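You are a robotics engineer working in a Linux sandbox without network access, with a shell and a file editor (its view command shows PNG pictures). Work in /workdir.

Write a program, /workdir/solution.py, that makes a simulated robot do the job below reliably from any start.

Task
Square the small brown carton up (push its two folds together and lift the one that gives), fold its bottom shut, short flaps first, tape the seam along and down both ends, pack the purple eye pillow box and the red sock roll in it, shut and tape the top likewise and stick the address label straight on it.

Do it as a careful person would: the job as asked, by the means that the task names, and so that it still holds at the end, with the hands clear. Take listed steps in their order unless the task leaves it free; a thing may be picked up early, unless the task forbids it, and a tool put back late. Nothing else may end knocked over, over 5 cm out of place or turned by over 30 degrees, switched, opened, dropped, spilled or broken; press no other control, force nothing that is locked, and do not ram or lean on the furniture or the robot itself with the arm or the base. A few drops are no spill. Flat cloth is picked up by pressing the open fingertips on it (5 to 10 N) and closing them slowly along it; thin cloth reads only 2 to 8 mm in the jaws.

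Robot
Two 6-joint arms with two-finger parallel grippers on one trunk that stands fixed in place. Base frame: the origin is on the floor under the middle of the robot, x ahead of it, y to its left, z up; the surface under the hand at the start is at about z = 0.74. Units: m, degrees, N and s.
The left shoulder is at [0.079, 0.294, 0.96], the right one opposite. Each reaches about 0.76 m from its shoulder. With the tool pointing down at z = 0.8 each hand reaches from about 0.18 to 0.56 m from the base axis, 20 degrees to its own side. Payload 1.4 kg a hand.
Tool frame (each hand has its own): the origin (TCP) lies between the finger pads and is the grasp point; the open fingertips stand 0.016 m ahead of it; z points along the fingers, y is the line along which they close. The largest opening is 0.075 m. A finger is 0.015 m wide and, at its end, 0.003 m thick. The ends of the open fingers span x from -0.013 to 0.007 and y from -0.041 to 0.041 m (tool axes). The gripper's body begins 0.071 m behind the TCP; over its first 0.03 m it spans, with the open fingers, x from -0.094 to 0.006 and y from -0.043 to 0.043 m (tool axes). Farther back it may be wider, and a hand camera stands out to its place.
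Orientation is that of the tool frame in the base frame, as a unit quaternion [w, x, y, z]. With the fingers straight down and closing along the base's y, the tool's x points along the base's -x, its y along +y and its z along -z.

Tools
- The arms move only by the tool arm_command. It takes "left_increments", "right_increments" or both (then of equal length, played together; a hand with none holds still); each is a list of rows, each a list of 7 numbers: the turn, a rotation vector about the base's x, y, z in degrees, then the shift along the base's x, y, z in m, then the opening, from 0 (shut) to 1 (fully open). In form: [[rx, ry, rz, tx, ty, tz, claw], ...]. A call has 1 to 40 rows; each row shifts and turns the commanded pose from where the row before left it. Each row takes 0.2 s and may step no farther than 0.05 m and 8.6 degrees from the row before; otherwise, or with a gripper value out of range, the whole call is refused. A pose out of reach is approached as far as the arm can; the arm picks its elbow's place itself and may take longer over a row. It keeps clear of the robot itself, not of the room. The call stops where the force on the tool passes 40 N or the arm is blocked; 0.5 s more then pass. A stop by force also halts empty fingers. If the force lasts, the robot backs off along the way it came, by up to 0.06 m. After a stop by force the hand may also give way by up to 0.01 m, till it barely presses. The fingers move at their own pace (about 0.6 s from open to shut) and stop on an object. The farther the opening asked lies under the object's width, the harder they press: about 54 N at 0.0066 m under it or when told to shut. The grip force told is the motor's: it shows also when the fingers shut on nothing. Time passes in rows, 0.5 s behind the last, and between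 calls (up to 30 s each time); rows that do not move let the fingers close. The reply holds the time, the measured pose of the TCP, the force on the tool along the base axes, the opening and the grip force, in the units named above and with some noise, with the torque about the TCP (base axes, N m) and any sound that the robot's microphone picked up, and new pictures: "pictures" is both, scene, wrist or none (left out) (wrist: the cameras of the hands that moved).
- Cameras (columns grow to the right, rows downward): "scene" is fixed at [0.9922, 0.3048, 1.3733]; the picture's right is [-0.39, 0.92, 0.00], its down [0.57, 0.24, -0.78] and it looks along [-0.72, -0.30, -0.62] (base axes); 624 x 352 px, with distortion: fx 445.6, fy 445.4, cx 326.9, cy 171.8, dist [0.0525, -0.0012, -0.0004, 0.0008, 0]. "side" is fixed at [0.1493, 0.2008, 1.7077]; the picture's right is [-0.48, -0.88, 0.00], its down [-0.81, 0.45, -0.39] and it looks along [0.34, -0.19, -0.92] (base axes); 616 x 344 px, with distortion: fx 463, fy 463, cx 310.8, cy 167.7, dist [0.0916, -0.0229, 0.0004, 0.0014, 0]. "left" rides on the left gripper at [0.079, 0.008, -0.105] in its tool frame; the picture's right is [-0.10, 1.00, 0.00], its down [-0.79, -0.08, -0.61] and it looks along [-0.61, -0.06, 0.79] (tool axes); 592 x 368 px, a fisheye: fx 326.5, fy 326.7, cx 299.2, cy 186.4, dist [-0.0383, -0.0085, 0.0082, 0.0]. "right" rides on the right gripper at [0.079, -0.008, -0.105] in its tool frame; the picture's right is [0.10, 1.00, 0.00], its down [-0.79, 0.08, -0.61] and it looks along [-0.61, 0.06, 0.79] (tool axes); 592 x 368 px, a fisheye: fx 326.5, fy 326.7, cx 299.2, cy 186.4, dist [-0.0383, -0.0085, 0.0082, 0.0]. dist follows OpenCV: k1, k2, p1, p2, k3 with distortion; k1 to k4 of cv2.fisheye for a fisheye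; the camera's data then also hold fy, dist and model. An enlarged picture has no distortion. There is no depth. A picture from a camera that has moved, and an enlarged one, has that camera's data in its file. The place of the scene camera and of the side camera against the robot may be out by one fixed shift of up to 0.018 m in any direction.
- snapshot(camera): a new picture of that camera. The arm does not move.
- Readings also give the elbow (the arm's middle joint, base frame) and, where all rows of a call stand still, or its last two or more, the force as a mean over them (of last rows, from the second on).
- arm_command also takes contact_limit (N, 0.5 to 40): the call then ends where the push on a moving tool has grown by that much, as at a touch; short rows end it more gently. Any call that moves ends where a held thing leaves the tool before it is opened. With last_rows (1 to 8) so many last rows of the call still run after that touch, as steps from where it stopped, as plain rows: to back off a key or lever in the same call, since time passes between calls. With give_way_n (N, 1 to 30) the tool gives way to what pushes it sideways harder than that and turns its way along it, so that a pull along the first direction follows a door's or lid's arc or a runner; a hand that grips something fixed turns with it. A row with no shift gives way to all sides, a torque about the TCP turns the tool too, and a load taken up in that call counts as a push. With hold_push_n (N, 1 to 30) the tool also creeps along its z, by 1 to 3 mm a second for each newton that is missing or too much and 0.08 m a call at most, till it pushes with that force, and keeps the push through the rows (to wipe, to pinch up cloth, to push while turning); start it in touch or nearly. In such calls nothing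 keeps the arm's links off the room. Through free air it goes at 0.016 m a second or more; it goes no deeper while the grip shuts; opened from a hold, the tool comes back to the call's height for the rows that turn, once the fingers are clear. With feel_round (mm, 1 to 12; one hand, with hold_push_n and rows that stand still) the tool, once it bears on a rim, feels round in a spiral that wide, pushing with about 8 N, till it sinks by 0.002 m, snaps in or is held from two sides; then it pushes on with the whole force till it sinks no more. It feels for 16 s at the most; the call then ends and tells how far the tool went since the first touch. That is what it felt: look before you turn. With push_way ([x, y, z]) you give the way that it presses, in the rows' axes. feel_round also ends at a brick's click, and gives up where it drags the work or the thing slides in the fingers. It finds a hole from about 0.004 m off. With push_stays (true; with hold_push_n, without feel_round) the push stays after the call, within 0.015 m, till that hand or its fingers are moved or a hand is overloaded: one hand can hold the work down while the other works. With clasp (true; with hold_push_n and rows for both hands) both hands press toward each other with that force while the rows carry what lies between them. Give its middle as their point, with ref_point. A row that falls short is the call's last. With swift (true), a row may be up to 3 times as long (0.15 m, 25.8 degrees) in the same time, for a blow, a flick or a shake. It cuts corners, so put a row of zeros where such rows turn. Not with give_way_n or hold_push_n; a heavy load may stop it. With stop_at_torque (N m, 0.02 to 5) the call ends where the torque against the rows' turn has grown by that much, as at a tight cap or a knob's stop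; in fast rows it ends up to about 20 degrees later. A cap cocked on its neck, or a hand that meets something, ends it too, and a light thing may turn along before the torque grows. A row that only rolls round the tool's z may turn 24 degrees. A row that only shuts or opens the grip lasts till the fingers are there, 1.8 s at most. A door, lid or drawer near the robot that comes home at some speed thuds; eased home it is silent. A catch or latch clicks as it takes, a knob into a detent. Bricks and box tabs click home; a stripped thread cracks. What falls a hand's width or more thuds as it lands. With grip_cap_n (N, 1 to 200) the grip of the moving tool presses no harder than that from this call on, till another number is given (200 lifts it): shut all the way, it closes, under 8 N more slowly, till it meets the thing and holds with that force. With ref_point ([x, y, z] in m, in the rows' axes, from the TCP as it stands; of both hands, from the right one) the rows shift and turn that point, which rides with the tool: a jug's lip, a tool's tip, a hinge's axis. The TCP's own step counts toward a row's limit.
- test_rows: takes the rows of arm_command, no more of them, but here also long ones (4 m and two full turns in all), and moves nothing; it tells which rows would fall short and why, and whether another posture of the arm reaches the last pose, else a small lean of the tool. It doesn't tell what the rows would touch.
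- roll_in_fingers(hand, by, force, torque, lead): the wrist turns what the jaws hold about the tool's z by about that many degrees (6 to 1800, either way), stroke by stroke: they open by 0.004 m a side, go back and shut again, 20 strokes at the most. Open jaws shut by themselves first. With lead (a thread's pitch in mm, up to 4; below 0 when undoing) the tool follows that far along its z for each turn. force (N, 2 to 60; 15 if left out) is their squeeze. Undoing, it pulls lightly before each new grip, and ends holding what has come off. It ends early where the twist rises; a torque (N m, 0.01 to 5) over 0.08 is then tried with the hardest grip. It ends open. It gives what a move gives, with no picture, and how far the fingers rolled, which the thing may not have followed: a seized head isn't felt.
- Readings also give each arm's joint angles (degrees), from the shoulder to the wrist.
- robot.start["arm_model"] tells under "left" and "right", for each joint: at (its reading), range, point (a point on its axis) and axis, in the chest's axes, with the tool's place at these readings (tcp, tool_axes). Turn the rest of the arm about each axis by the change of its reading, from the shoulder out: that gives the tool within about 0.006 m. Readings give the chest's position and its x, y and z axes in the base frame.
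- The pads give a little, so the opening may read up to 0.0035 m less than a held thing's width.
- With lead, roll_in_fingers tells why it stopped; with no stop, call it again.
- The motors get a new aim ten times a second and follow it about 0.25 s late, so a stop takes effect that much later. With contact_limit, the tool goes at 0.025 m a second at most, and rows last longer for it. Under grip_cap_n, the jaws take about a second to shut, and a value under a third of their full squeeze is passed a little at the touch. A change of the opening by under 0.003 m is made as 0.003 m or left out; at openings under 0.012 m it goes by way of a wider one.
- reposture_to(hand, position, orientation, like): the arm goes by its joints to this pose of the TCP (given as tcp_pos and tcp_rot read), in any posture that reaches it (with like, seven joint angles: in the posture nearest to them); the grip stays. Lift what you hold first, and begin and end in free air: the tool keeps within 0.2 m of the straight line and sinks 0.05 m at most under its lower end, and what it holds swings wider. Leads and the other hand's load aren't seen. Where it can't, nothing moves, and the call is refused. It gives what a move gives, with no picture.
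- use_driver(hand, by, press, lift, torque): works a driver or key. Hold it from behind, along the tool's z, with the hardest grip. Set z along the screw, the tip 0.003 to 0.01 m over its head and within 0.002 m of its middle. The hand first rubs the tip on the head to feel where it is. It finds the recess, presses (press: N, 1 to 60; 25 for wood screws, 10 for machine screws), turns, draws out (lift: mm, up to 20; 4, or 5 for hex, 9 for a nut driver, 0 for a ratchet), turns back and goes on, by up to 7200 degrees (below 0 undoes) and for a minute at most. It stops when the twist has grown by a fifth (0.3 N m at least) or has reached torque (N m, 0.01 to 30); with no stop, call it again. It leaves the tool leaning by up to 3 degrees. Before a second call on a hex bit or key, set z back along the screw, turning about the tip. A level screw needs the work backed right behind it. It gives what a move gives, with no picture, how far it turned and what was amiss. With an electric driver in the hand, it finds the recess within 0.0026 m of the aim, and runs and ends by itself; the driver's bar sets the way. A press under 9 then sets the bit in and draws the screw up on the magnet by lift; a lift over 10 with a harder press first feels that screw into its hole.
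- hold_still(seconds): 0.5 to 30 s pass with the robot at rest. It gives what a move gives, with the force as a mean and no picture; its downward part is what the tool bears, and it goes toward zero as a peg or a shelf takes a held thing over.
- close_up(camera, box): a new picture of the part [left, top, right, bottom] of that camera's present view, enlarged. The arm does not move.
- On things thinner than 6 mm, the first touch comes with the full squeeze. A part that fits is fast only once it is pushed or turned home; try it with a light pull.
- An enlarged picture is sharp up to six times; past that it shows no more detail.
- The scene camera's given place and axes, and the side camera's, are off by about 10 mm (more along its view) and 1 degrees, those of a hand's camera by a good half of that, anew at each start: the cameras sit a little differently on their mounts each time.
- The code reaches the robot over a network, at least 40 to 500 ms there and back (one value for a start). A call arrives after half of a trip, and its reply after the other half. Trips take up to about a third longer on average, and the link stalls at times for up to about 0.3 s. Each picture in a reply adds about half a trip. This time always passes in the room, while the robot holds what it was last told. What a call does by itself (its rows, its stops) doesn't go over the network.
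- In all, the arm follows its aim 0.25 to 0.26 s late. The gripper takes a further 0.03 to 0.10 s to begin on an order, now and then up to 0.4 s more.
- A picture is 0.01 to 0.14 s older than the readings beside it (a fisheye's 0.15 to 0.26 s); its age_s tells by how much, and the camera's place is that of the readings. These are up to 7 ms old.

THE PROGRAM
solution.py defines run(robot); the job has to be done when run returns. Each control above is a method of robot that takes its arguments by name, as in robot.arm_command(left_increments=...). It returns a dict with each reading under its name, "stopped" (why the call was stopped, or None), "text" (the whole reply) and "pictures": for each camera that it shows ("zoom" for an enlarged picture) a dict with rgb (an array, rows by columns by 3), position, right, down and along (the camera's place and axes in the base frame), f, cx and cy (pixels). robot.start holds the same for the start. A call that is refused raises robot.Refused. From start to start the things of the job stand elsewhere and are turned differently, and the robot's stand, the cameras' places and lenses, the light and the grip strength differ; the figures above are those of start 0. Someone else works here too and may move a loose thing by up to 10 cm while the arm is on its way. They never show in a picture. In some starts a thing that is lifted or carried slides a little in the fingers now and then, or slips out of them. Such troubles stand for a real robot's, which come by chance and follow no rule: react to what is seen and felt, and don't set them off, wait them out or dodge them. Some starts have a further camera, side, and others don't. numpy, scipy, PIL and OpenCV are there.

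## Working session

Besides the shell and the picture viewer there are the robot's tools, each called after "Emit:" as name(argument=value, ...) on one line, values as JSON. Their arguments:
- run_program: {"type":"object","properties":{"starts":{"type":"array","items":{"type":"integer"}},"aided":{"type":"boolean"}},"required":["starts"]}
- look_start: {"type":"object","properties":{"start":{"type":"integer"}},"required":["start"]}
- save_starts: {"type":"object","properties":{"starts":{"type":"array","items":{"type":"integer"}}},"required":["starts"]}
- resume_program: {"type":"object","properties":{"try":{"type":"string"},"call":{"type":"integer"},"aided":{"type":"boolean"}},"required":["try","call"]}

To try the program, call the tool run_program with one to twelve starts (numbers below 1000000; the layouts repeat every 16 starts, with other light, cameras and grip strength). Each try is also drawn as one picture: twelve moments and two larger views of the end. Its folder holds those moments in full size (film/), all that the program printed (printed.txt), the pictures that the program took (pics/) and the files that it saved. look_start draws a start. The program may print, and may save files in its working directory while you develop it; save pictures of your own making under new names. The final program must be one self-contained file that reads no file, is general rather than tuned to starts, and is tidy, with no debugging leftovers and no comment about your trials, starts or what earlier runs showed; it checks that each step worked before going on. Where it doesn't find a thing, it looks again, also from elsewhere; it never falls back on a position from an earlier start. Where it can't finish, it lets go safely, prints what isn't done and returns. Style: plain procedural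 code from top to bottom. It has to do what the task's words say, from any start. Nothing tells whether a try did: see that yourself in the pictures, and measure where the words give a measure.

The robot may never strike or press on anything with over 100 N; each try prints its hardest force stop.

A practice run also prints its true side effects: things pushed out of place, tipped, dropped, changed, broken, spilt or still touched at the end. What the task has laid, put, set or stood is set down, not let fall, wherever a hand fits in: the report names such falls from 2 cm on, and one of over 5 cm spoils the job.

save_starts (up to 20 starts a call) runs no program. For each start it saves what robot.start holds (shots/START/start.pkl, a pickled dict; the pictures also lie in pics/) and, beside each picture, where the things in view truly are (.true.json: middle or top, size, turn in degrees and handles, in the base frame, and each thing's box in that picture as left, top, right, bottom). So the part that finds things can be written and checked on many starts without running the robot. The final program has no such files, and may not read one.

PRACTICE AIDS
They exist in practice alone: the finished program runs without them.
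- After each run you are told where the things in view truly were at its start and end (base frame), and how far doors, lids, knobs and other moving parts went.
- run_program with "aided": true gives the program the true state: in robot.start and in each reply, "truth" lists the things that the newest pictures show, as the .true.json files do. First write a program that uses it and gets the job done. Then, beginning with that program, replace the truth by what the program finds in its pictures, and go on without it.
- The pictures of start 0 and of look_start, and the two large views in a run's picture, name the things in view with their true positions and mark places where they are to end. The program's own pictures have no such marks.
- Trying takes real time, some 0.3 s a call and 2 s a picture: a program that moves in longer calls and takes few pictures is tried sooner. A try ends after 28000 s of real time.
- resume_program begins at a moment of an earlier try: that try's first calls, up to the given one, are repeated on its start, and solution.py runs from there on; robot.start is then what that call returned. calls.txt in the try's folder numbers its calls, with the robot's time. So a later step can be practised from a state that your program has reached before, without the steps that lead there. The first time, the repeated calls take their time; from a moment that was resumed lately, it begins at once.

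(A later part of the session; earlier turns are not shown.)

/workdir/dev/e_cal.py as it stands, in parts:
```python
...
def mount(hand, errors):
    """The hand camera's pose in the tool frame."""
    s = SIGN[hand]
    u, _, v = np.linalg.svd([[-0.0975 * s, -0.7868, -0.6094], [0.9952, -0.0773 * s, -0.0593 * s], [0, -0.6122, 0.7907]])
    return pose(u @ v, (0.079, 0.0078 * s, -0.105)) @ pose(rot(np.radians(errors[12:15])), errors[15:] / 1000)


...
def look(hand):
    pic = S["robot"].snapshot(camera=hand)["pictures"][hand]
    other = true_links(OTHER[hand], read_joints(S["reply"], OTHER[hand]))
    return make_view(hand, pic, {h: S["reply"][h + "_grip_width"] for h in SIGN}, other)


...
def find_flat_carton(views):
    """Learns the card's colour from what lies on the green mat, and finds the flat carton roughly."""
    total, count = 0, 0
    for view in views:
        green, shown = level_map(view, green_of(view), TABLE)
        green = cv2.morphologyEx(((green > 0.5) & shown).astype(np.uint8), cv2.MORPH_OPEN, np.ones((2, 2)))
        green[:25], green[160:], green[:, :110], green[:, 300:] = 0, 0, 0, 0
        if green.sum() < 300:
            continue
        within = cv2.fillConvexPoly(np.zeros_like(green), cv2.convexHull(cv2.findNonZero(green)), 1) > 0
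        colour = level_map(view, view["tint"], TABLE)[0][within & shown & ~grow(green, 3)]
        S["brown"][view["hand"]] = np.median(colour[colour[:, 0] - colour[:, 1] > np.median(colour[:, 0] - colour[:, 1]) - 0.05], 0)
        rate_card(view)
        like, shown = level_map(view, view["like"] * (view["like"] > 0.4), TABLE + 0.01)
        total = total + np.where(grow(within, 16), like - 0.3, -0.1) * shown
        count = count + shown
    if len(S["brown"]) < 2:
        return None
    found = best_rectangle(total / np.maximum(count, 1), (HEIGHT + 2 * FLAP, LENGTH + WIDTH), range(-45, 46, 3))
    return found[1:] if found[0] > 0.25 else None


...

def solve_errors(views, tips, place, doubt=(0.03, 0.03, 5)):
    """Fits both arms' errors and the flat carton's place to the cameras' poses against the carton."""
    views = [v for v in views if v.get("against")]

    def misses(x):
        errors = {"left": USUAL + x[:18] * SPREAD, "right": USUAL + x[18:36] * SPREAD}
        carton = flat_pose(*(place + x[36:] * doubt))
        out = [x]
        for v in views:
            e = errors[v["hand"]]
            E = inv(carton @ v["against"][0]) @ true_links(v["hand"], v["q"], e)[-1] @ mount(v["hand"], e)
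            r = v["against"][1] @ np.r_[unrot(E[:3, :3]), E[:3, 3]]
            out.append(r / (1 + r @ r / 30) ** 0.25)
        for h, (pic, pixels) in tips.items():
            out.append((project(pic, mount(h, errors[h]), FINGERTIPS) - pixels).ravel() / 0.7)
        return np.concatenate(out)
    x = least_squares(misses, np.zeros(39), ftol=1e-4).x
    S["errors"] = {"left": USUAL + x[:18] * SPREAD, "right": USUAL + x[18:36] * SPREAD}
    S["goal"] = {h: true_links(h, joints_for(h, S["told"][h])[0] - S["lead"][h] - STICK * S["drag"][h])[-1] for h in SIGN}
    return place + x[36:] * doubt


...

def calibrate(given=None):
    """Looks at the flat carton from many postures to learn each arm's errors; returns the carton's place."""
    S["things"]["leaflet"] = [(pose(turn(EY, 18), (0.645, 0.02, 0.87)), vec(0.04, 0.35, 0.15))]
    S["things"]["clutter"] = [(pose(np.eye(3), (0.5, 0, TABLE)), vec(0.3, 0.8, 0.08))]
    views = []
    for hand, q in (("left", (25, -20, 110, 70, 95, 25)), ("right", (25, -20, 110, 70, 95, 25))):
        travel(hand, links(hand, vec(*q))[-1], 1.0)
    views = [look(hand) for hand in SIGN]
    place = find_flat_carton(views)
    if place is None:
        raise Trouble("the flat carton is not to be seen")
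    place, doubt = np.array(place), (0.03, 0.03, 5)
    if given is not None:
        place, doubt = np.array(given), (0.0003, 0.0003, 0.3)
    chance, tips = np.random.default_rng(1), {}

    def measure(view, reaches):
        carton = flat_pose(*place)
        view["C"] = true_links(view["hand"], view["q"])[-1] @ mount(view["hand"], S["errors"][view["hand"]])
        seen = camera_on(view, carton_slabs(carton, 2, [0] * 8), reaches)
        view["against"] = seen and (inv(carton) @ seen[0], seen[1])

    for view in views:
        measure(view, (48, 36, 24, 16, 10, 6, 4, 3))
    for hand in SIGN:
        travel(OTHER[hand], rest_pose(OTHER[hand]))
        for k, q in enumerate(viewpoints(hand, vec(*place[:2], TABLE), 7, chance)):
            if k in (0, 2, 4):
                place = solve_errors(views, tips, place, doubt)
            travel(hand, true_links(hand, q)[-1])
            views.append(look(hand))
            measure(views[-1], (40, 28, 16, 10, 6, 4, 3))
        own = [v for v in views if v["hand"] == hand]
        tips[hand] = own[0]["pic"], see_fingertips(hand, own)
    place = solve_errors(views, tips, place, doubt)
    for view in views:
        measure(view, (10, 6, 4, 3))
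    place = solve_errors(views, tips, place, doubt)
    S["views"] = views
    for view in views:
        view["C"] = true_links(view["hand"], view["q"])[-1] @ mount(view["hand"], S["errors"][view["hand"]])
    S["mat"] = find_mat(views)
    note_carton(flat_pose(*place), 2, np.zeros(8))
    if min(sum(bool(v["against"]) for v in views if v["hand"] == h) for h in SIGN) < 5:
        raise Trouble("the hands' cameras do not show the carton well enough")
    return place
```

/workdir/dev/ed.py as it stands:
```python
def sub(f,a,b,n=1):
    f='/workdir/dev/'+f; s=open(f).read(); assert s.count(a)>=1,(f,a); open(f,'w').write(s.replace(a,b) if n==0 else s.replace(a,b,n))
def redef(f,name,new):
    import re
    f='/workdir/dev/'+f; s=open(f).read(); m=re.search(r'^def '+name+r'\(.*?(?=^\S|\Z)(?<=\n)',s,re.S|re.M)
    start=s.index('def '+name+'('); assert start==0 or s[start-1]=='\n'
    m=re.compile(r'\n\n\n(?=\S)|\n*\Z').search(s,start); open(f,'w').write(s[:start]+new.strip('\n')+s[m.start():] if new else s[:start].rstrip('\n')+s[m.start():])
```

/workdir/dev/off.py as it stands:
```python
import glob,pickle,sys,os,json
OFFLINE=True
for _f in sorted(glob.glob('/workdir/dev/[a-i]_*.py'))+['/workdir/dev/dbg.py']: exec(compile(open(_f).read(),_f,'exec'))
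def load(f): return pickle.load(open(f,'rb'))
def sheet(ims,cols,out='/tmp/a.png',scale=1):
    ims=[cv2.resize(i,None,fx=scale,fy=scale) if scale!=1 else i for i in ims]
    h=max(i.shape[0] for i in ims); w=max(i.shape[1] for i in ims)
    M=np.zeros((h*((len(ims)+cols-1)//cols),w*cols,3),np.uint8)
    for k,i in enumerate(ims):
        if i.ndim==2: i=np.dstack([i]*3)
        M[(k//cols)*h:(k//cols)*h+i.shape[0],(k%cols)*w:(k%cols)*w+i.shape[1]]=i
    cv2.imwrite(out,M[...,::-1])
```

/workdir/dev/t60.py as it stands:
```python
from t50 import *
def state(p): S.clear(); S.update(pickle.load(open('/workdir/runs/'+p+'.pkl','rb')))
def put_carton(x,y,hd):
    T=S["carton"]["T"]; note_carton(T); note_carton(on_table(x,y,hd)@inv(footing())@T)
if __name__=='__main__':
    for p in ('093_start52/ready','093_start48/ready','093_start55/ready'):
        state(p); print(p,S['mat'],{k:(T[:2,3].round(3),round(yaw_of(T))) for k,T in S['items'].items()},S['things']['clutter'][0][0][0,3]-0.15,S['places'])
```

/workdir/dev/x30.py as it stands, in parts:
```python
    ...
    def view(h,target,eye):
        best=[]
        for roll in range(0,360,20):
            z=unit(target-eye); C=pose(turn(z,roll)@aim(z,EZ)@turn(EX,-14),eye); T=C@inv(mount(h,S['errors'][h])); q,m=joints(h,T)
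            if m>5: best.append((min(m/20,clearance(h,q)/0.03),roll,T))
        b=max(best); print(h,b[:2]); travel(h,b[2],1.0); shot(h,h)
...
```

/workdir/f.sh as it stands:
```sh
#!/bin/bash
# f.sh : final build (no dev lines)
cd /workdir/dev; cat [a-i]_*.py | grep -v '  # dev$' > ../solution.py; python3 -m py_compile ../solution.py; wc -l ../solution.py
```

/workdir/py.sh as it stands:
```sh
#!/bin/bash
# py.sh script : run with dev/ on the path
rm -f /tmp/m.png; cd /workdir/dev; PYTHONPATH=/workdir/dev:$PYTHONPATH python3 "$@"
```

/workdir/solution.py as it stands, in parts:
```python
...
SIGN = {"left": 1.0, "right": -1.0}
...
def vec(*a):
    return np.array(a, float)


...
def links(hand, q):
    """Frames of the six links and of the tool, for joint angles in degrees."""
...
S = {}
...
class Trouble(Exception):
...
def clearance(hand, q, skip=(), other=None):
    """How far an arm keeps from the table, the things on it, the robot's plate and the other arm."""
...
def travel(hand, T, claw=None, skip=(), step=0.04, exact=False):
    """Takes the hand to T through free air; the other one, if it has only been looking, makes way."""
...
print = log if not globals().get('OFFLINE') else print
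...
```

```bash
cd /workdir; cat > /tmp/e1.py <<'E'
from ed import *
sub('e_cal.py','def calibrate(given=None):','def calibrate():')
sub('e_cal.py','''    views = []
    for hand, q in (("left", (25, -20, 110, 70, 95, 25)), ("right", (25, -20, 110, 70, 95, 25))):
        travel(hand, links(hand, vec(*q))[-1], 1.0)
    views = [look(hand) for hand in SIGN]
    place = find_flat_carton(views)
    if place is None:
        raise Trouble("the flat carton is not to be seen")
    place, doubt = np.array(place), (0.03, 0.03, 5)
    if given is not None:
        place, doubt = np.array(given), (0.0003, 0.0003, 0.3)
    chance, tips = np.random.default_rng(1), {}
''','''    for q in ((25, -20, 110, 70, 95, 25), (30, -30, 115, 68, 95, 30), (25, -8, 95, 70, 95, 25)):
        for hand in SIGN:
            travel(hand, links(hand, vec(*q))[-1], 1.0)
        views = [look(hand) for hand in SIGN]
        place = find_flat_carton(views)
        if place is not None:
            break
    else:
        raise Trouble("the flat carton is not to be seen")
    place, chance, tips = np.array(place), np.random.default_rng(1), {}
''')
s=open('/workdir/dev/e_cal.py').read()
s=s.replace('solve_errors(views, tips, place, doubt)','solve_errors(views, tips, place)').replace('def solve_errors(views, tips, place, doubt=(0.03, 0.03, 5)):','def solve_errors(views, tips, place):').replace('''    views = [v for v in views if v.get("against")]
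''','''    views, doubt = [v for v in views if v.get("against")], (0.03, 0.03, 5)
''').replace('    S["views"] = views\n    for view in views:\n        view["C"]','    for view in views:\n        view["C"]')
open('/workdir/dev/e_cal.py','w').write(s)
E
./py.sh /tmp/e1.py; cat > dev/lint.py <<'E'
import ast,builtins,collections,re
src=open('/workdir/solution.py').read(); t=ast.parse(src)
names=collections.Counter(n.id for n in ast.walk(t) if isinstance(n,ast.Name) and isinstance(n.ctx,ast.Load))
top=[]
for n in t.body:
    if isinstance(n,(ast.FunctionDef,ast.ClassDef)): top.append(n.name)
    elif isinstance(n,ast.Assign): top+=[x.id for tg in n.targets for x in ast.walk(tg) if isinstance(x,ast.Name)]
    elif isinstance(n,(ast.Import,ast.ImportFrom)): top+=[(a.asname or a.name) for a in n.names]
print('unused',[x for x in top if not names[x]],'dup',[k for k,v in collections.Counter(top).items() if v>1])
bound=set(top)|set(dir(builtins))|{n.id for n in ast.walk(t) if isinstance(n,ast.Name) and isinstance(n.ctx,ast.Store)}|{n.arg for n in ast.walk(t) if isinstance(n,ast.arg)}|{n.name for n in ast.walk(t) if isinstance(n,(ast.FunctionDef,ast.ExceptHandler))}
print('undefined',[x for x in names if x not in bound])
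calls=collections.defaultdict(list)
for n in ast.walk(t):
    if isinstance(n,ast.Call) and isinstance(n.func,ast.Name): calls[n.func.id].append(n)
for f in ast.walk(t):
    if isinstance(f,ast.FunctionDef):
        a=[x.arg for x in f.args.args]; loads={n.id for n in ast.walk(f) if isinstance(n,ast.Name) and isinstance(n.ctx,ast.Load)}
        for i in range(len(a)-len(f.args.defaults),len(a)):
            if not any(len(c.args)>i or any(isinstance(x,ast.Starred) for x in c.args) or any(k.arg in (a[i],None) for k in c.keywords) for c in calls[f.name]): print('default never given',f.name,a[i])
        un={n.id for n in ast.walk(f) if isinstance(n,ast.Name) and isinstance(n.ctx,ast.Store)}|set(a)
        if un-loads-{'_'}: print('unused local',f.name,un-loads-{'_'})
keys=collections.Counter(re.findall(r'S(?:\[|\.get\(|\.setdefault\()"([a-z ]+)"',src)); print({k:v for k,v in keys.items() if v<3})
print([l.strip()[:80] for l in src.split('\n') if 'print(' in l or 'open(' in l or '  # ' in l]); print('longest',max(map(len,src.split('\n'))),sum(len(l)>150 for l in src.split('\n')))
E
./f.sh; python3 dev/lint.py; cat > /tmp/a1.py <<'E'
from t60 import *
for q in ((25, -20, 110, 70, 95, 25), (30, -30, 115, 68, 95, 30), (25, -8, 95, 70, 95, 25)):
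    state('116_start103/ready'); S['goal']={h:links(h,vec(*q))[-1] for h in SIGN}
    for h in SIGN:
        C=links(h,vec(*q))[-1]@mount(h,np.zeros(18)); d=C[:3,2]; print(q,C[:3,3].round(2),(C[:3,3]+d*(0.74-C[2,3])/d[2]).round(2),round(clearance(h,vec(*q)),3))
E
./py.sh /tmp/a1.py
```

```text
2502 ../solution.py
unused ['on_level', 'run'] dup []
undefined []
default never given reach claw
default never given reach skip
default never given find_edges only
default never given fit_edges inner
default never given fit_edges centre
default never given level_map cell
default never given best_rectangle cell
default never given through_air rise
unused local stand_up {'how'}
unused local prepare {'place'}
{'camera side': 2}
['print(f"Not done as asked: the label is on, but {abs(x[2]):.0f} degrees askew.")', 'print(f"Not done, as {why}: {\', \'.join(what for what, _ in STEPS[n:])}.")', 'print("Not done: taking the hands away.")']
longest 167 5
(25, -20, 110, 70, 95, 25) [0.15 0.22 1.1 ] [0.72 0.15 0.74] 0.164
(25, -20, 110, 70, 95, 25) [ 0.15 -0.22  1.1 ] [ 0.72 -0.15  0.74] 0.167
(30, -30, 115, 68, 95, 30) [0.12 0.21 1.1 ] [0.85 0.09 0.74] 0.157
(30, -30, 115, 68, 95, 30) [ 0.12 -0.21  1.1 ] [ 0.85 -0.09  0.74] 0.159
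(25, -8, 95, 70, 95, 25) [0.2  0.19 1.12] [0.89 0.11 0.74] 0.198
(25, -8, 95, 70, 95, 25) [ 0.2  -0.19  1.12] [ 0.89 -0.11  0.74] 0.205
```

```bash
cd /workdir; cat dev/g_flaps.py dev/h_label.py
```

```text
# ---------------------------------------------------------------- folding flaps

def upper_end():
    return int(S["carton"]["T"][2, 2] > 0)


def crease(k):
    """The frame of an upper flap's crease: x along it, y into the carton, z up."""
    F = carton_slabs(S["carton"]["T"], S["carton"]["skew"], np.zeros(8))[4 + k][0]
    inward = F[:3, 1] * np.sign((S["carton"]["T"][:3, 3] - F[:3, 3]) @ F[:3, 1])
    return pose(np.column_stack([np.cross(inward, F[:3, 2]), inward, F[:3, 2]]), apply(F, (0, 0, -FLAP / 2)))


def on_flap(angle, out, along, over):
    """A point over a flap's outer face, in its crease's frame."""
    return turn(EX, -angle) @ vec(along, -BOARD / 2 - over, out)


def flap_pair(short):
    """The upper short or long flaps, by the hand that each is nearer to."""
    pair = sorted((4 * upper_end() + int(short) + n for n in (0, 2)), key=lambda k: crease(k)[1, 3])
    return dict(right=pair[0], left=pair[1])


def scene_with(ks, angle):
    flaps = np.array(S["carton"]["flaps"], float)
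    flaps[list(ks)] = angle
    return carton_slabs(S["carton"]["T"], S["carton"]["skew"], flaps)


def shell_room(T, claw, slabs):
    """How far the hand, but for its fingers' ends, keeps from the slabs."""
    shell = hand_balls(0.075 * claw)
    shell = shell[shell[:, 2] < -0.015]
    return room(np.c_[apply(T, shell[:, :3]), shell[:, 3]], slabs)


def best_pair(options, stages):
    """Of each hand's (rating, way), the two ways that are best together and keep the arms apart at these stages."""
    found = {hand: sorted(o, key=lambda f: -f[0])[:40] for hand, o in options.items()}
    balls = {hand: [[arm_at(hand, way(s)[0]) for s in stages] for _, way in found[hand]] for hand in SIGN}
    best = (-0.3, None)
    for (i, (a, left)), (j, (b, right)) in itertools.product(enumerate(found["left"]), enumerate(found["right"])):
        if min(a, b) + 0.1 * (a + b) > best[0]:
            between_arms = min(apart(p, q) for p, q in zip(balls["left"][i], balls["right"][j]))
            best = max(best, (min(a, b, between_arms / 0.025) + 0.1 * (a + b), dict(left=left, right=right)), key=lambda o: o[0])
    print("  rated", round(best[0], 2))  # dev
    if best[1] is None:
        raise Trouble("the hands cannot reach the flaps")
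    return best[1]


def short_ways(hand, k, last):
    """Ways for the open hand to fold a short flap with one finger and then squeeze it towards its wall."""
    C, ways, angles = crease(k), [], (0, 45, 90, max(last, 120))
    others = [slab for n, slab in enumerate(S["things"]["carton"]) if n in (0, 2) or n >= 4 and n % 2 == 0]
    for roll, along, lean, first, final in itertools.product((1, -1), np.arange(-0.045, 0.046, 0.015), range(-30, 31, 10), (-15, 0, 20, 40), (0, 12)):
        def way(angle, over=0.0, how=(roll, along, lean, first, final)):
            roll, along, lean, first, final = how
            p = on_flap(angle, 0.05, along, over + 0.002)
            R = turn(EX, np.interp(angle, (0, 110), (first, final))) @ turn(EY, lean) @ aim(-EZ, roll * EX)
            width = min(0.075, p[1] + 0.003 + over + max(0, 130 - angle) * 0.0008)
            return C @ at_tip(R, p, (0, -roll * (width / 2 + 0.0015), 0.014)), width / 0.075
        if min(joints(hand, way(*stage)[0])[1] for stage in ((0, 0.022), (angles[-1], 0), (60, 0.02))) > 5:
            free = min(shell_room(*way(a), others) for a in angles[2:])
            if free > -0.004:
                rating = min(ease(hand, [way(a)[0] for a in angles], ("carton", "arm")), (free + 0.005) / 0.01)
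                ways.append((rating - abs(first) / 300 - abs(lean) / 300 - final / 60, way))
    return ways


def long_ways(hand, k, pair, along):
    """Ways for the fingers to fold a long flap, touching it at this place along the seam.

    They are shut, but for the right hand's at the bottom: it folds with one finger, and the other ends behind the wall.
    """
    C, ways, angles = crease(k), [], (0, 30, 60, 90)
    along *= C[:3, 0] @ seam()[:3, 0]
    scenes = [scene_with(pair.values(), a) for a in angles]
    astride = hand == "right" and not upper_end()
    radii = (0.055, 0.052, 0.044) if upper_end() else (0.058, 0.058, 0.056) if astride else (0.055, 0.05, 0.04)
    for roll, lean, first in itertools.product(range(0, 360, 180 if astride else 30), range(-45, 46, 15), (10, 25, 40, 55)):
        def way(angle, over=0.0, claw=float(astride), how=(roll, lean, first)):
            roll, lean, first = how
            last = (25 if astride else 12, np.clip(lean, -18, 18)) if upper_end() or astride else (first - np.clip(first - 20, 0, 20), lean)
            R = turn(EX, np.interp(angle, (0, 90), (first, last[0]))) @ turn(EY, np.interp(angle, (30, 90), (lean, last[1])))
            finger = TIP - 0.0375 * claw * math.cos(math.radians(roll)) * EY
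            return C @ at_tip(R @ turn(EZ, roll) @ aim(-EZ, EX), on_flap(angle, np.interp(angle, (0, 50, 90), radii), along, over + 0.004), finger), claw
        if min(joints(hand, way(*stage)[0])[1] for stage in ((0, 0.02), (90, 0), (40, 0.02))) > 6:
            free = min(shell_room(*way(a), scene) for a, scene in zip(angles, scenes))
            if free > 0.001:
                ways.append((min(ease(hand, [way(a)[0] for a in angles], ("carton", "arm")), free / 0.012) - abs(lean) / 200, way))
    return ways


def hold_way(folding):
    """A way for the right hand to come down astride its long flap, one finger on a short flap and one behind the wall."""
    F, best = seam(), (-0.3, None)
    left = np.vstack([arm_at("left", folding(a)[0]) for a in (0, 45, 90)])
    for roll, lean, ahead in itertools.product((1, -1), (2, 6, 10, 14), (5, 0, -5)):
        def way(rise, slack=0.0, how=(roll, lean, ahead)):
            R = turn(EX, -how[1]) @ aim(-EZ, how[0] * EX) @ turn(EY, -how[2])
            inner = vec(-0.055, WIDTH / 2 + BOARD - 0.044 - slack, rise - 0.011)
            return F @ at_tip(R, inner, vec(0, how[0] * (0.0225 + slack), 0.016)), (0.045 + 2 * slack) / 0.075
        rating = min(ease("right", [way(rise)[0] for rise in (0, 0.104)], ("carton", "arm")),
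                     apart(left, arm_at("right", way(0)[0])) / 0.025, 0.7)
        best = max(best, (rating - lean / 100 + (ahead - 5) / 50, way), key=lambda b: b[0])
    print("  rated hold", round(best[0], 2))  # dev
    if best[1] is None:
        raise Trouble("the right hand cannot hold the carton")
    return best[1]


def follow(ways, stages, gain=0.9, **options):
    """Leads the hands through stages of their ways, with the aims running ahead by what the soft joints trail."""
    for stage in stages:
        aims = {h: way(*np.atleast_1d(stage)) for h, way in ways.items()}
        mend(ways, gain)
        move({h: a[0] for h, a in aims.items()}, {h: a[1] for h, a in aims.items()}, step=0.008, **options)


def come_to(ways, *stage):
    for hand, way in ways.items():
        travel(hand, *way(*stage))
    settle({hand: way(*stage)[0] for hand, way in ways.items()})


def fold_short(last):
    """Folds the short flaps, each as far as last tells for its hand."""
    pair = flap_pair(True)
    S["claw"].update(left=1.0, right=1.0)
    ways = best_pair({h: short_ways(h, k, last[h]) for h, k in pair.items()}, (45, 90, 120))
    ways = {h: lambda angle, over=0.0, way=way, h=h: way(min(angle, last[h]), over) for h, way in ways.items()}
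    come_to(ways, 0, 0.022)
    most = max(last.values())
    follow(ways, np.linspace(0, most, round(most / 9)))
    follow(ways, [most], wait=15)
    relax(ways)
    for angle in (130, 105, 80):
        move({h: way(angle, 0.004)[0] for h, way in ways.items()}, {h: way(angle, 0.004)[1] for h, way in ways.items()})
    move({h: way(60, 0.02)[0] for h, way in ways.items()})
    S["carton"]["flaps"][list(pair.values())] = 90
    note_carton()
    see_carton(loose=not upper_end(), free=list(pair.values()))


def inner_finger(hand):
    """The end of the finger that is nearer to the seam, in the tool's frame."""
    return min((TIP + s * 0.0375 * S["claw"][hand] * EY for s in (1, -1)), key=lambda p: abs(apply(inv(seam()) @ tool(hand), p)[1]))


def turn_flap(hand, way, staying=None):
    """Turns a long flap down with a force that grows with the lag; a staying hand, with its own push, takes it up sideways."""
    C, force, wanted = crease(flap_pair(False)[hand]), 1.0, 12.0
    own = staying and S["push"][staying][1]
    if staying:
        anchor(staying)
    for _ in range(20):
        _, inward, up = apply(inv(C) @ tool(hand), inner_finger(hand))
        angle = max(0.0, math.degrees(math.atan2(inward, up)) + 6)
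        if angle > 80 or angle > 65 and force == 14:
            return
        force, wanted = np.clip(force + 0.14 * (wanted - angle), 1, 14), np.clip(angle + 12, wanted, 90)
        push(hand, force * C[:3, :3] @ turn(EX, -angle - 3) @ EY, inner_finger(hand))
        if staying:
            push(staying, own - S["push"][hand][1] * (1.1, 1.1, 0), inner_finger(staying))
        move({h: S["goal"][h] for h in [staying] if h} | {hand: way(wanted)[0]}, step=0.008)
        trace_fold((round(angle), round(wanted), round(float(force), 1)), SIGN if staying else [hand])  # dev
        mend(SIGN if staying else [hand], 0.5)
    raise Trouble("a long flap jams")


def fold_long():
    """Folds the long flaps in turn, while the other hand keeps the light carton from sliding.

    At the bottom the left hand stands against its own flap for the first one, nearer to the crease. On top, where the
    contents keep a short flap from resting level, the right hand holds that down. The first flap is pressed for the second.
    """
    pair, flaps = flap_pair(False), S["carton"]["flaps"]
    fresh = max(flaps[list(pair.values())]) < 25
    first = "right" if not upper_end() else "left" if fresh else max(pair, key=lambda h: flaps[pair[h]])
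    second = OTHER[first]
    S["claw"].update(left=0.0, right=float(not upper_end()))
    ways = best_pair({h: long_ways(h, k, pair, -0.045 * upper_end()) for h, k in pair.items()}, (45, 90))
    holding = {"right": hold_way(ways["left"])} if upper_end() and first == "left" else None

    def press(hands, on_top, on_flaps, wait=0):
        """Presses more lightly while the carton stands on its open flaps, which would buckle."""
        for h in hands:
            push(h, -(on_top if upper_end() else on_flaps) * EZ, inner_finger(h))
        move({h: S["goal"][h] for h in hands}, wait=wait)
        trace_fold(("press", on_top), hands)  # dev

    if holding:
        travel("left", rest_pose("left"))
        come_to(holding, 0.104, 0.008)
        follow(holding, [(rise, 0.008) for rise in (0.075, 0.05, 0.03, 0.015, 0.006)] + [(0, 0.004), (0, 0)])
        push("right", -5 * EZ)
        move({"right": S["goal"]["right"]})
        drift = (tip("right") - apply(S["goal"]["right"], TIP)) * (1, 1, 0)
        ways, holding = ({h: lambda *stage, way=way: (shifted(way(*stage)[0], drift), way(*stage)[1]) for h, way in w.items()} for w in (ways, holding))
        S["carton"]["T"] = shifted(S["carton"]["T"], drift)
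        trace_fold(drift.round(3), holding)  # dev
        come_to({first: ways[first]}, 0, 0.02)
        follow({first: ways[first]}, [0])
    else:
        come_to(ways, 0, 0.02)
        move({first: ways[first](0)[0], second: shifted(ways[second](0)[0], -0.012 * EZ)}, step=0.008)
    turn_flap(first, ways[first], second if holding or fresh else None)
    flaps[[*flap_pair(True).values(), pair[first]]] = 90
    note_carton()
    push(second)
    move({first: ways[first](90)[0], second: S["goal"][second]}, step=0.008)
    press([first], 12, 9)
    if holding:
        relax(holding)
        follow(holding, [(0.006, 0.008), (0.055, 0.008), (0.104, 0.008)], 0)
        come_to({second: ways[second]}, 0, 0.02)
    else:
        claw = 0.0 if upper_end() else 0.56
        move({first: ways[first](90, 0, claw)[0], second: ways[second](0, 0.01)[0]}, {first: claw}, step=0.008, wait=2)
    follow({second: ways[second]}, [0])
    press([first], 19, 10.5)
    turn_flap(second, ways[second], first)
    move({second: ways[second](90)[0]}, step=0.008)
    press(SIGN, 14, 11, 8)
    relax(ways)
    move({h: tool(h) for h in SIGN})
    trace_fold("off", SIGN)  # dev
    for stage in ((70, 0.005), (40, 0.02)):
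        move({h: way(*stage)[0] for h, way in ways.items()}, {h: way(*stage)[1] for h, way in ways.items()})
    flaps[[*flap_pair(True).values(), *pair.values()]] = 90, 90, 90 - S["spring"], 90 - S["spring"]
    note_carton()
    see_carton(loose=not upper_end(), free=list(pair.values()))


def shut_end():
    """Folds the upper short flaps far enough for them to rest level, then the long ones over them."""
    short, long = list(flap_pair(True).values()), list(flap_pair(False).values())
    see_carton(loose=not upper_end(), free=long + short)
    bring(*S["places"]["packing" if upper_end() else "standing"], near=0.035 if upper_end() else 0.055, straight=8)
    last = float(np.clip(92 + 1.32 * S["spring"], 105, 154))
    if max(S["carton"]["flaps"][long]) < 20 and min(S["carton"]["flaps"][short]) < 88:
        fold_short(dict(left=last, right=min(last, 128) if upper_end() else last))
        if min(S["carton"]["flaps"][short]) < 65:
            raise Trouble("the short flaps do not stay down")
    fold_long()
    if min(S["carton"]["flaps"][long]) < 28:
        raise Trouble("the long flaps do not stay over the short ones")


# ---------------------------------------------------------------- the label
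# The label's frame has x from its free end to its far end and z up.

def label_grip(L, pitch, roll, along, up):
    return L @ at_tip(aim(turn(EY, pitch) @ EX, roll * EY), (along, 0, up), vec(0, 0, 0.016))


def take_label():
    """Pinches the label's free end and peels it off the feeder; returns to which side the hand's camera is."""
    for _ in range(4):
        L = locate("label")
        S["claw"]["left"] = 0.5
        grips = [(roll, pitch, label_grip(L, pitch, roll, -0.043, 0)) for roll in (-1, 1) for pitch in (35, 45)]
        rating, roll, T = max(((min(ease("left", [T, backed(T, 0.04)], ("label", "arm")), 0.6) - pitch / 200 - roll / 10, roll, T)
                               for roll, pitch, T in grips), key=lambda o: o[0])
        print("take label", round(rating, 2), roll)  # dev
        if rating < -0.4:
            raise Trouble("the left hand cannot reach the label")
        travel("left", backed(T, 0.04), 0.5, exact=True)
        if not unmoved("label"):
            continue
        move({"left": T}, step=0.008)
        if not unmoved("label"):
            move({"left": backed(T, 0.04)})
            continue
        settle({"left": T})
        move({}, {"left": 0.2}, wait=1, grip_cap_n=200)
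        move({"left": shifted(T, 0.012 * EZ)}, {"left": 0.0}, step=0.005, wait=4)
        move({"left": [shifted(T, up * EZ - back * L[:3, 0]) for back, up in ((0.01, 0.016), (0.02, 0.026), (0.03, 0.05), (0.04, 0.1))]}, step=0.005)
        if shows([look("left")], [("dark", block((-0.02, 0.05), (-0.03, 0.03), (0,)))], L, -0.3):
            print("  label off", S["why"])  # dev
            S["load"]["left"] = np.array([(x, 0.01 * roll * k, z, 0.025) for k, z in enumerate((0.03, 0.065, 0.1)) for x in (-0.02, 0.02)])
            return roll
        print("  label still on", S["why"])  # dev
    raise Trouble("the label does not come off its feeder")


def lay_label(roll):
    """Lays the held label on a long flap, far end first, and presses it on with the other hand; notes its place."""
    F, best = seam(), (-0.5, None, None, None)
    S["claw"].update(left=0.0, right=0.0)
    load, S["load"]["left"] = S["load"]["left"], None
    for side, pitch in itertools.product((1, -1), (24, 30, 36)):
        D = F @ pose(turn(EZ, 180), (0, side * 0.036, 0))
        way = [label_grip(D, pitch, roll, 0.057 - 0.098 * math.cos(a), 0.098 * math.sin(a)) for a in np.radians((pitch + 14, 28, 20, 13, 7))]
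        way = [shifted(way[0], 0.03 * EZ)] + way
        left = arm_at("left", way[-1])
        for lean, toward, spin in itertools.product((15, 30), range(-150, 1, 30), range(0, 360, 45)):
            R = D[:3, :3] @ turn(EZ, toward) @ turn(EY, lean) @ turn(EZ, spin) @ aim(-EZ, EX)
            poses = [at_tip(R, apply(D, (x, 0, 0))) for x in (0.045, 0)]
            rating = min(ease("left", way[::5], ("carton", "arm")), ease("right", poses, ("carton", "arm")))
            if rating > best[0]:
                rating = min(rating, apart(left, arm_at("right", poses[1])) / 0.02, 0.8) - pitch / 200 - lean / 300
                best = max(best, (rating, D, way, R), key=lambda b: b[0])
    rating, D, way, R = best
    print("label", round(rating, 2), D is not None and D[:3, 3])  # dev
    if D is None:
        raise Trouble("the hands cannot lay the label on")

    def press(x, force, rise=0.0):
        push("right", -force * EZ)
        move({"right": at_tip(R, apply(D, (x, 0, rise)), vec(0, 0, 0.016))}, step=0.012)

    def dab(x):
        for force, rise in ((0, 0.008), (0, 0), (7, 0)):
            press(x, force, rise)

    S["load"]["left"] = load
    travel("left", way[0], exact=True)
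    S["load"]["left"], S["label"] = None, inv(S["carton"]["T"]) @ D
    for T in way[1:]:
        mend(["left"], 0.8)
        move({"left": T}, step=0.008)
    travel("right", at_tip(R, apply(D, (0.04, 0, 0.03))), 0.0, exact=True)
    dab(0.04)
    press(0.04, 0, 0.008)
    dab(0.005)
    move({"left": shifted(way[-1], 0.004 * EZ)}, {"left": 0.15}, wait=2)
    move({"left": shifted(way[-1], 0.006 * EZ - 0.04 * D[:3, 0])}, step=0.005)
    travel("left", rest_pose("left"))
    press(0.005, 0, 0.008)
    for x in (-0.025, -0.047):
        dab(x)
        press(x, 0, 0.008)
    press(x, 0, 0.04)
    travel("right", rest_pose("right"))


def stick_label():
    """Sticks the label on beside the seam, and sees that it lies there, straight."""
    if "label" not in S and S["load"]["left"] is None:
        see_carton()
        travel("right", rest_pose("right"))
        S["camera side"] = take_label()
    if "label" not in S:
        lay_label(S["camera side"])
    see_carton()
    D = S["carton"]["T"] @ S["label"]
    paper = [("paper", block((-0.057, 0.057), (-0.038, 0.038), (0,)))]
    _, x = climb(lambda x: likeness(S["views"], paper, D @ pose(turn(EZ, x[2]), (x[0], x[1], 0)))[0], np.zeros(3), (0.008, 0.008, 6), 4)
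    print("label seen", (x * (1000, 1000, 1)).round(1), shows(S["views"], paper, D @ pose(turn(EZ, x[2]), (x[0], x[1], 0))), S["why"]); lab("label", inv(gauge()) @ D)  # dev
    if not shows(S["views"], paper, D @ pose(turn(EZ, x[2]), (x[0], x[1], 0)), 0.5):
        del S["label"]
        raise Trouble("the label is not on the carton")
    if abs(x[2]) > 8:
        print(f"Not done as asked: the label is on, but {abs(x[2]):.0f} degrees askew.")
```

```bash
cd /workdir; grep -A6 "^def on_level" dev/c_cam.py; sed -n '/^def find_edges/,$p' dev/d_fit.py; grep -n "reach(" dev/[a-i]_*.py | grep -v "def " ; head -12 dev/a_base.py; awk 'length>150 && !/# dev$/ {print FILENAME": "$0}' dev/[a-i]_*.py
```

```text
def on_level(pic, T, pixels, z):
    d = rays(pic, T, pixels)
    return T[:3, 3] + d * ((z - T[2, 3]) / np.minimum(d[..., 2:], -1e-3))
def find_edges(view, C, slabs, reach, inner=False, only=None):
    """Pairs points on the visible edges of the slabs, or of only one, with the edges that the picture shows near them."""
    pic, eye = view["pic"], C[:3, 3]
    parts = [slab_edges(half, 0.01) for _, half in slabs]
    index = np.concatenate([np.full(len(p), k) for k, (p, _) in enumerate(parts)])
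    local = np.vstack([p for p, _ in parts])
    world = np.vstack([apply(T, p) for (T, _), (p, _) in zip(slabs, parts)])
    way = np.vstack([w @ T[:3, :3].T for (T, _), (_, w) in zip(slabs, parts)])
    at = project(pic, C, world)
    along = project(pic, C, world + 0.001 * way) - at
    along /= np.linalg.norm(along, axis=1, keepdims=True) + 1e-9
    normal = along[:, ::-1] * (1, -1)
    far = np.linalg.norm(world - eye, axis=1)
    rows, columns = pic["rgb"].shape[:2]
    keep = ((world - eye) @ C[:3, 2] > 0.02) & (at > 3).all(1) & (at < (columns - 4, rows - 4)).all(1)
    keep &= only is None or index == only
    keep[keep] = cast(slabs, eye, (world - eye)[keep] / far[keep, None])[0] > far[keep] - 0.001
    index, local, at, along, normal, far = (v[keep] for v in (index, local, at, along, normal, far))
    if not len(at):
        return None
    (d0, n0), (d1, n1) = (cast(slabs, eye, rays(pic, C, at + s * 0.7 * normal)) for s in (-1, 1))
    normal[np.isinf(d0)] *= -1
    outline = np.isinf(d0) != np.isinf(d1)
    outline &= np.isinf(cast(slabs, eye, rays(pic, C, at + 4 * normal))[0])
    keep = outline.copy()
    if inner:
        (d2, n2), (d3, n3) = (cast(slabs, eye, rays(pic, C, at + s * 5 * normal)) for s in (-1, 1))
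        both = np.isfinite(d0) & np.isfinite(d1) & np.isfinite(d2) & np.isfinite(d3)
        with np.errstate(invalid="ignore"):
            keep |= both & ((np.abs(d0 - d1) > 0.012) | (((n0 * n1).sum(1) < 0.8) & ((n2 * n3).sum(1) < 0.8)))
    index, local, at, along, normal, far, outline = (v[keep] for v in (index, local, at, along, normal, far, outline))
    if not len(at):
        return None
    steps = np.arange(-reach - 3, reach + 4)
    grid = (at[:, None, None] + normal[:, None, None] * steps[None, :, None, None]
            + along[:, None, None] * np.arange(-2, 3)[None, None, :, None])
    colour, like, hidden = (sample(view[k], grid).mean(2) for k in ("tone", "like", "hidden"))
    hidden = np.maximum(hidden, ((grid < 0) | (grid > (columns - 1, rows - 1))).any((2, 3)))
    change = np.linalg.norm(colour[:, 2:] - colour[:, :-2], axis=2)
    strong = change[:, 2:-2]
    peak = (strong >= change[:, 1:-3]) & (strong >= change[:, 3:-1])
    inside, outside = like[:, :-6], like[:, 6:]
    worth = np.where(outline[:, None], np.clip(inside - outside, 0.03, 1) * inside, 0.5 * np.minimum(inside, outside))
    seen = (hidden[:, :-6] < 0.1) & (hidden[:, 6:] < 0.1) & (hidden[:, 3:-3] < 0.1)
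    score = np.minimum(strong / 0.12, 1) * worth * peak * seen * np.exp(-0.5 * (steps[3:-3] / reach) ** 2)
    best, n = score.argmax(1), np.arange(len(at))
    a, b, c = (change[n, best + k] for k in (1, 2, 3))
    offset = steps[3:-3][best] + np.clip(0.5 * (a - c) / np.minimum(a - 2 * b + c, -1e-6), -0.5, 0.5)
    weight = score[n, best]
    return dict(index=index, local=local, normal=normal, found=at + normal * offset[:, None], offset=offset,
                weight=np.where(weight > 0.08, np.sqrt(weight), 0), outline=outline, open=seen[:, reach])


def edge_misses(view, C, slabs, edges):
    T = np.array([T for T, _ in slabs])[edges["index"]]
    world = np.einsum("nij,nj->ni", T[:, :3, :3], edges["local"]) + T[:, :3, 3]
    return ((project(view["pic"], C, world) - edges["found"]) * edges["normal"]).sum(1)


def fit_edges(views, model, x0, spread, reaches=(24, 16, 10, 6, 4, 3), inner=False, centre=None):
    """Moves the numbers x, each within about its spread, till model(x) lies on the pictures' edges.

    model(x) gives the slabs and each view's camera pose. Returns x and the share of edges that agree.
    """
    x, spread = np.array(x0, float), np.array(spread, float)
    centre = x.copy() if centre is None else np.array(centre, float)
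    for reach in reaches:
        slabs, cameras = model(x)
        found = [find_edges(v, C, slabs, reach, inner and reach <= 6) for v, C in zip(views, cameras)]
        if all(e is None for e in found):
            return x, 0.0
        weight, outline, shown = (np.concatenate([e[k] for e in found if e]) for k in ("weight", "outline", "open"))

        def misses(x):
            slabs, cameras = model(x)
            return np.concatenate([edge_misses(v, C, slabs, e) for v, C, e in zip(views, cameras, found) if e])
        r = misses(x)
        J = np.column_stack([(misses(x + 0.01 * d) - r) / 0.01 for d in np.diag(spread)])
        u, step = (x - centre) / spread, np.zeros(len(x))
        for scale in np.geomspace(reach, max(0.8, reach / 5), 8):
            w = weight ** 2 / (1 + ((r + J @ step) / scale) ** 2) ** 2 / max(1.5, reach / 4) ** 2
            step = -np.linalg.solve((J.T * w) @ J + np.eye(len(x)), (J.T * w) @ r + u)
        x += step * spread
    agree = (np.abs(misses(x)) < 2) & (weight > 0)
    return x, (agree & outline & shown).sum() / max(20, (outline & shown).sum())
import itertools
import math
import re
import numpy as np
import cv2
from scipy.optimize import least_squares
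from scipy.spatial.transform import Rotation

TABLE = 0.74
SIGN = {"left": 1.0, "right": -1.0}
LOW = np.array([-148.0, -88.0, 2.0, -88.0, 2.0, -118.0])
HIGH = np.array([173.0, 118.0, 175.0, 88.0, 178.0, 118.0])
dev/b_move.py:              errors={h: np.zeros(18) for h in SIGN}, things={}, items={}, heard=[], astray=set(), looking=set(), brown={}, goal={}, told={}, lead={}, drag={}, push={},
dev/e_find.py:         for k, (x, y, turned) in enumerate(((-0.09, 0.3, 0), (0.04, 0.4, 20), (-0.1, 0.45, -20), (0.05, 0.22, 0), (-0.08, 0.08, 0), (0.12, 0.4, -25))):
dev/g_flaps.py:             return C @ at_tip(R @ turn(EZ, roll) @ aim(-EZ, EX), on_flap(angle, np.interp(angle, (0, 50, 90), radii), along, over + 0.004), finger), claw
dev/g_flaps.py:         ways, holding = ({h: lambda *stage, way=way: (shifted(way(*stage)[0], drift), way(*stage)[1]) for h, way in w.items()} for w in (ways, holding))
dev/i_job.py:     for place in [here] * int(here[1] < -0.02) + list(itertools.product(np.clip(S["mat"][0] + vec(-0.025, -0.005), 0.36, 0.48), (-0.05, -0.09, -0.13), (20, 10, 0))):
```

```bash
cd /workdir; cp -r dev /tmp/dev_before; grep -n "cast(" dev/[a-i]_*.py | cut -c1-170; grep -A22 "^def cast" dev/d_fit.py; cat dev/ed.py; grep -n "find_edges\|fit_edges" dev/dbg.py dev/off.py | cut -c1-120; grep -n "rays(" dev/[a-i]_*.py | cut -c1-100
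```

```text
dev/d_fit.py:34:def cast(slabs, origin, directions):
dev/d_fit.py:130:    keep[keep] = cast(slabs, eye, (world - eye)[keep] / far[keep, None])[0] > far[keep] - 0.001
dev/d_fit.py:134:    (d0, n0), (d1, n1) = (cast(slabs, eye, rays(pic, C, at + s * 0.7 * normal)) for s in (-1, 1))
dev/d_fit.py:137:    outline &= np.isinf(cast(slabs, eye, rays(pic, C, at + 4 * normal))[0])
dev/d_fit.py:140:        (d2, n2), (d3, n3) = (cast(slabs, eye, rays(pic, C, at + s * 5 * normal)) for s in (-1, 1))
dev/e_find.py:186:        shown = cast(slabs[:4 + k] + slabs[5 + k:], eye, (points - eye) / far[:, None])[0] > far - 0.002
def cast(slabs, origin, directions):
    """Distance to the first slab along each ray (inf where there is none), and the normal there."""
    depth, normal = np.full(len(directions), np.inf), np.zeros((len(directions), 3))
    for T, half in slabs:
        o, d = (origin - T[:3, 3]) @ T[:3, :3], directions @ T[:3, :3]
        d = np.where(np.abs(d) < 1e-9, 1e-9, d)
        near, far = (-np.sign(d) * half - o) / d, (np.sign(d) * half - o) / d
        face, t = near.argmax(1), near.max(1)
        hit = (t < far.min(1)) & (t > 0) & (t < depth)
        depth[hit] = t[hit]
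        normal[hit] = T[:3, :3].T[face[hit]] * -np.sign(d[hit, face[hit]])[:, None]
    return depth, normal


def slab_edges(half, spacing):
    """Points along a slab's edges in its own frame, with the edges' directions."""
    points, ways = [], []
    for k in range(3):
        n = int(2 * half[k] / spacing)
        if n < 2:
            continue
        for s in (-1, 1):
            for t in (-1, 1):
def sub(f,a,b,n=1):
    f='/workdir/dev/'+f; s=open(f).read(); assert s.count(a)>=1,(f,a); open(f,'w').write(s.replace(a,b) if n==0 else s.replace(a,b,n))
def redef(f,name,new):
    import re
    f='/workdir/dev/'+f; s=open(f).read(); m=re.search(r'^def '+name+r'\(.*?(?=^\S|\Z)(?<=\n)',s,re.S|re.M)
    start=s.index('def '+name+'('); assert start==0 or s[start-1]=='\n'
    m=re.compile(r'\n\n\n(?=\S)|\n*\Z').search(s,start); open(f,'w').write(s[:start]+new.strip('\n')+s[m.start():] if new else s[:start].rstrip('\n')+s[m.start():])
dev/dbg.py:62:    e = find_edges(v, C, slabs, 3, inner)
dev/c_cam.py:29:def rays(pic, T, pixels):
dev/c_cam.py:48:    d = rays(pic, T, pixels)
dev/d_fit.py:134:    (d0, n0), (d1, n1) = (cast(slabs, eye, rays(pic, C, at + s * 0.7 * normal)) for
dev/d_fit.py:137:    outline &= np.isinf(cast(slabs, eye, rays(pic, C, at + 4 * normal))[0])
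dev/d_fit.py:140:        (d2, n2), (d3, n3) = (cast(slabs, eye, rays(pic, C, at + s * 5 * normal)) f
```

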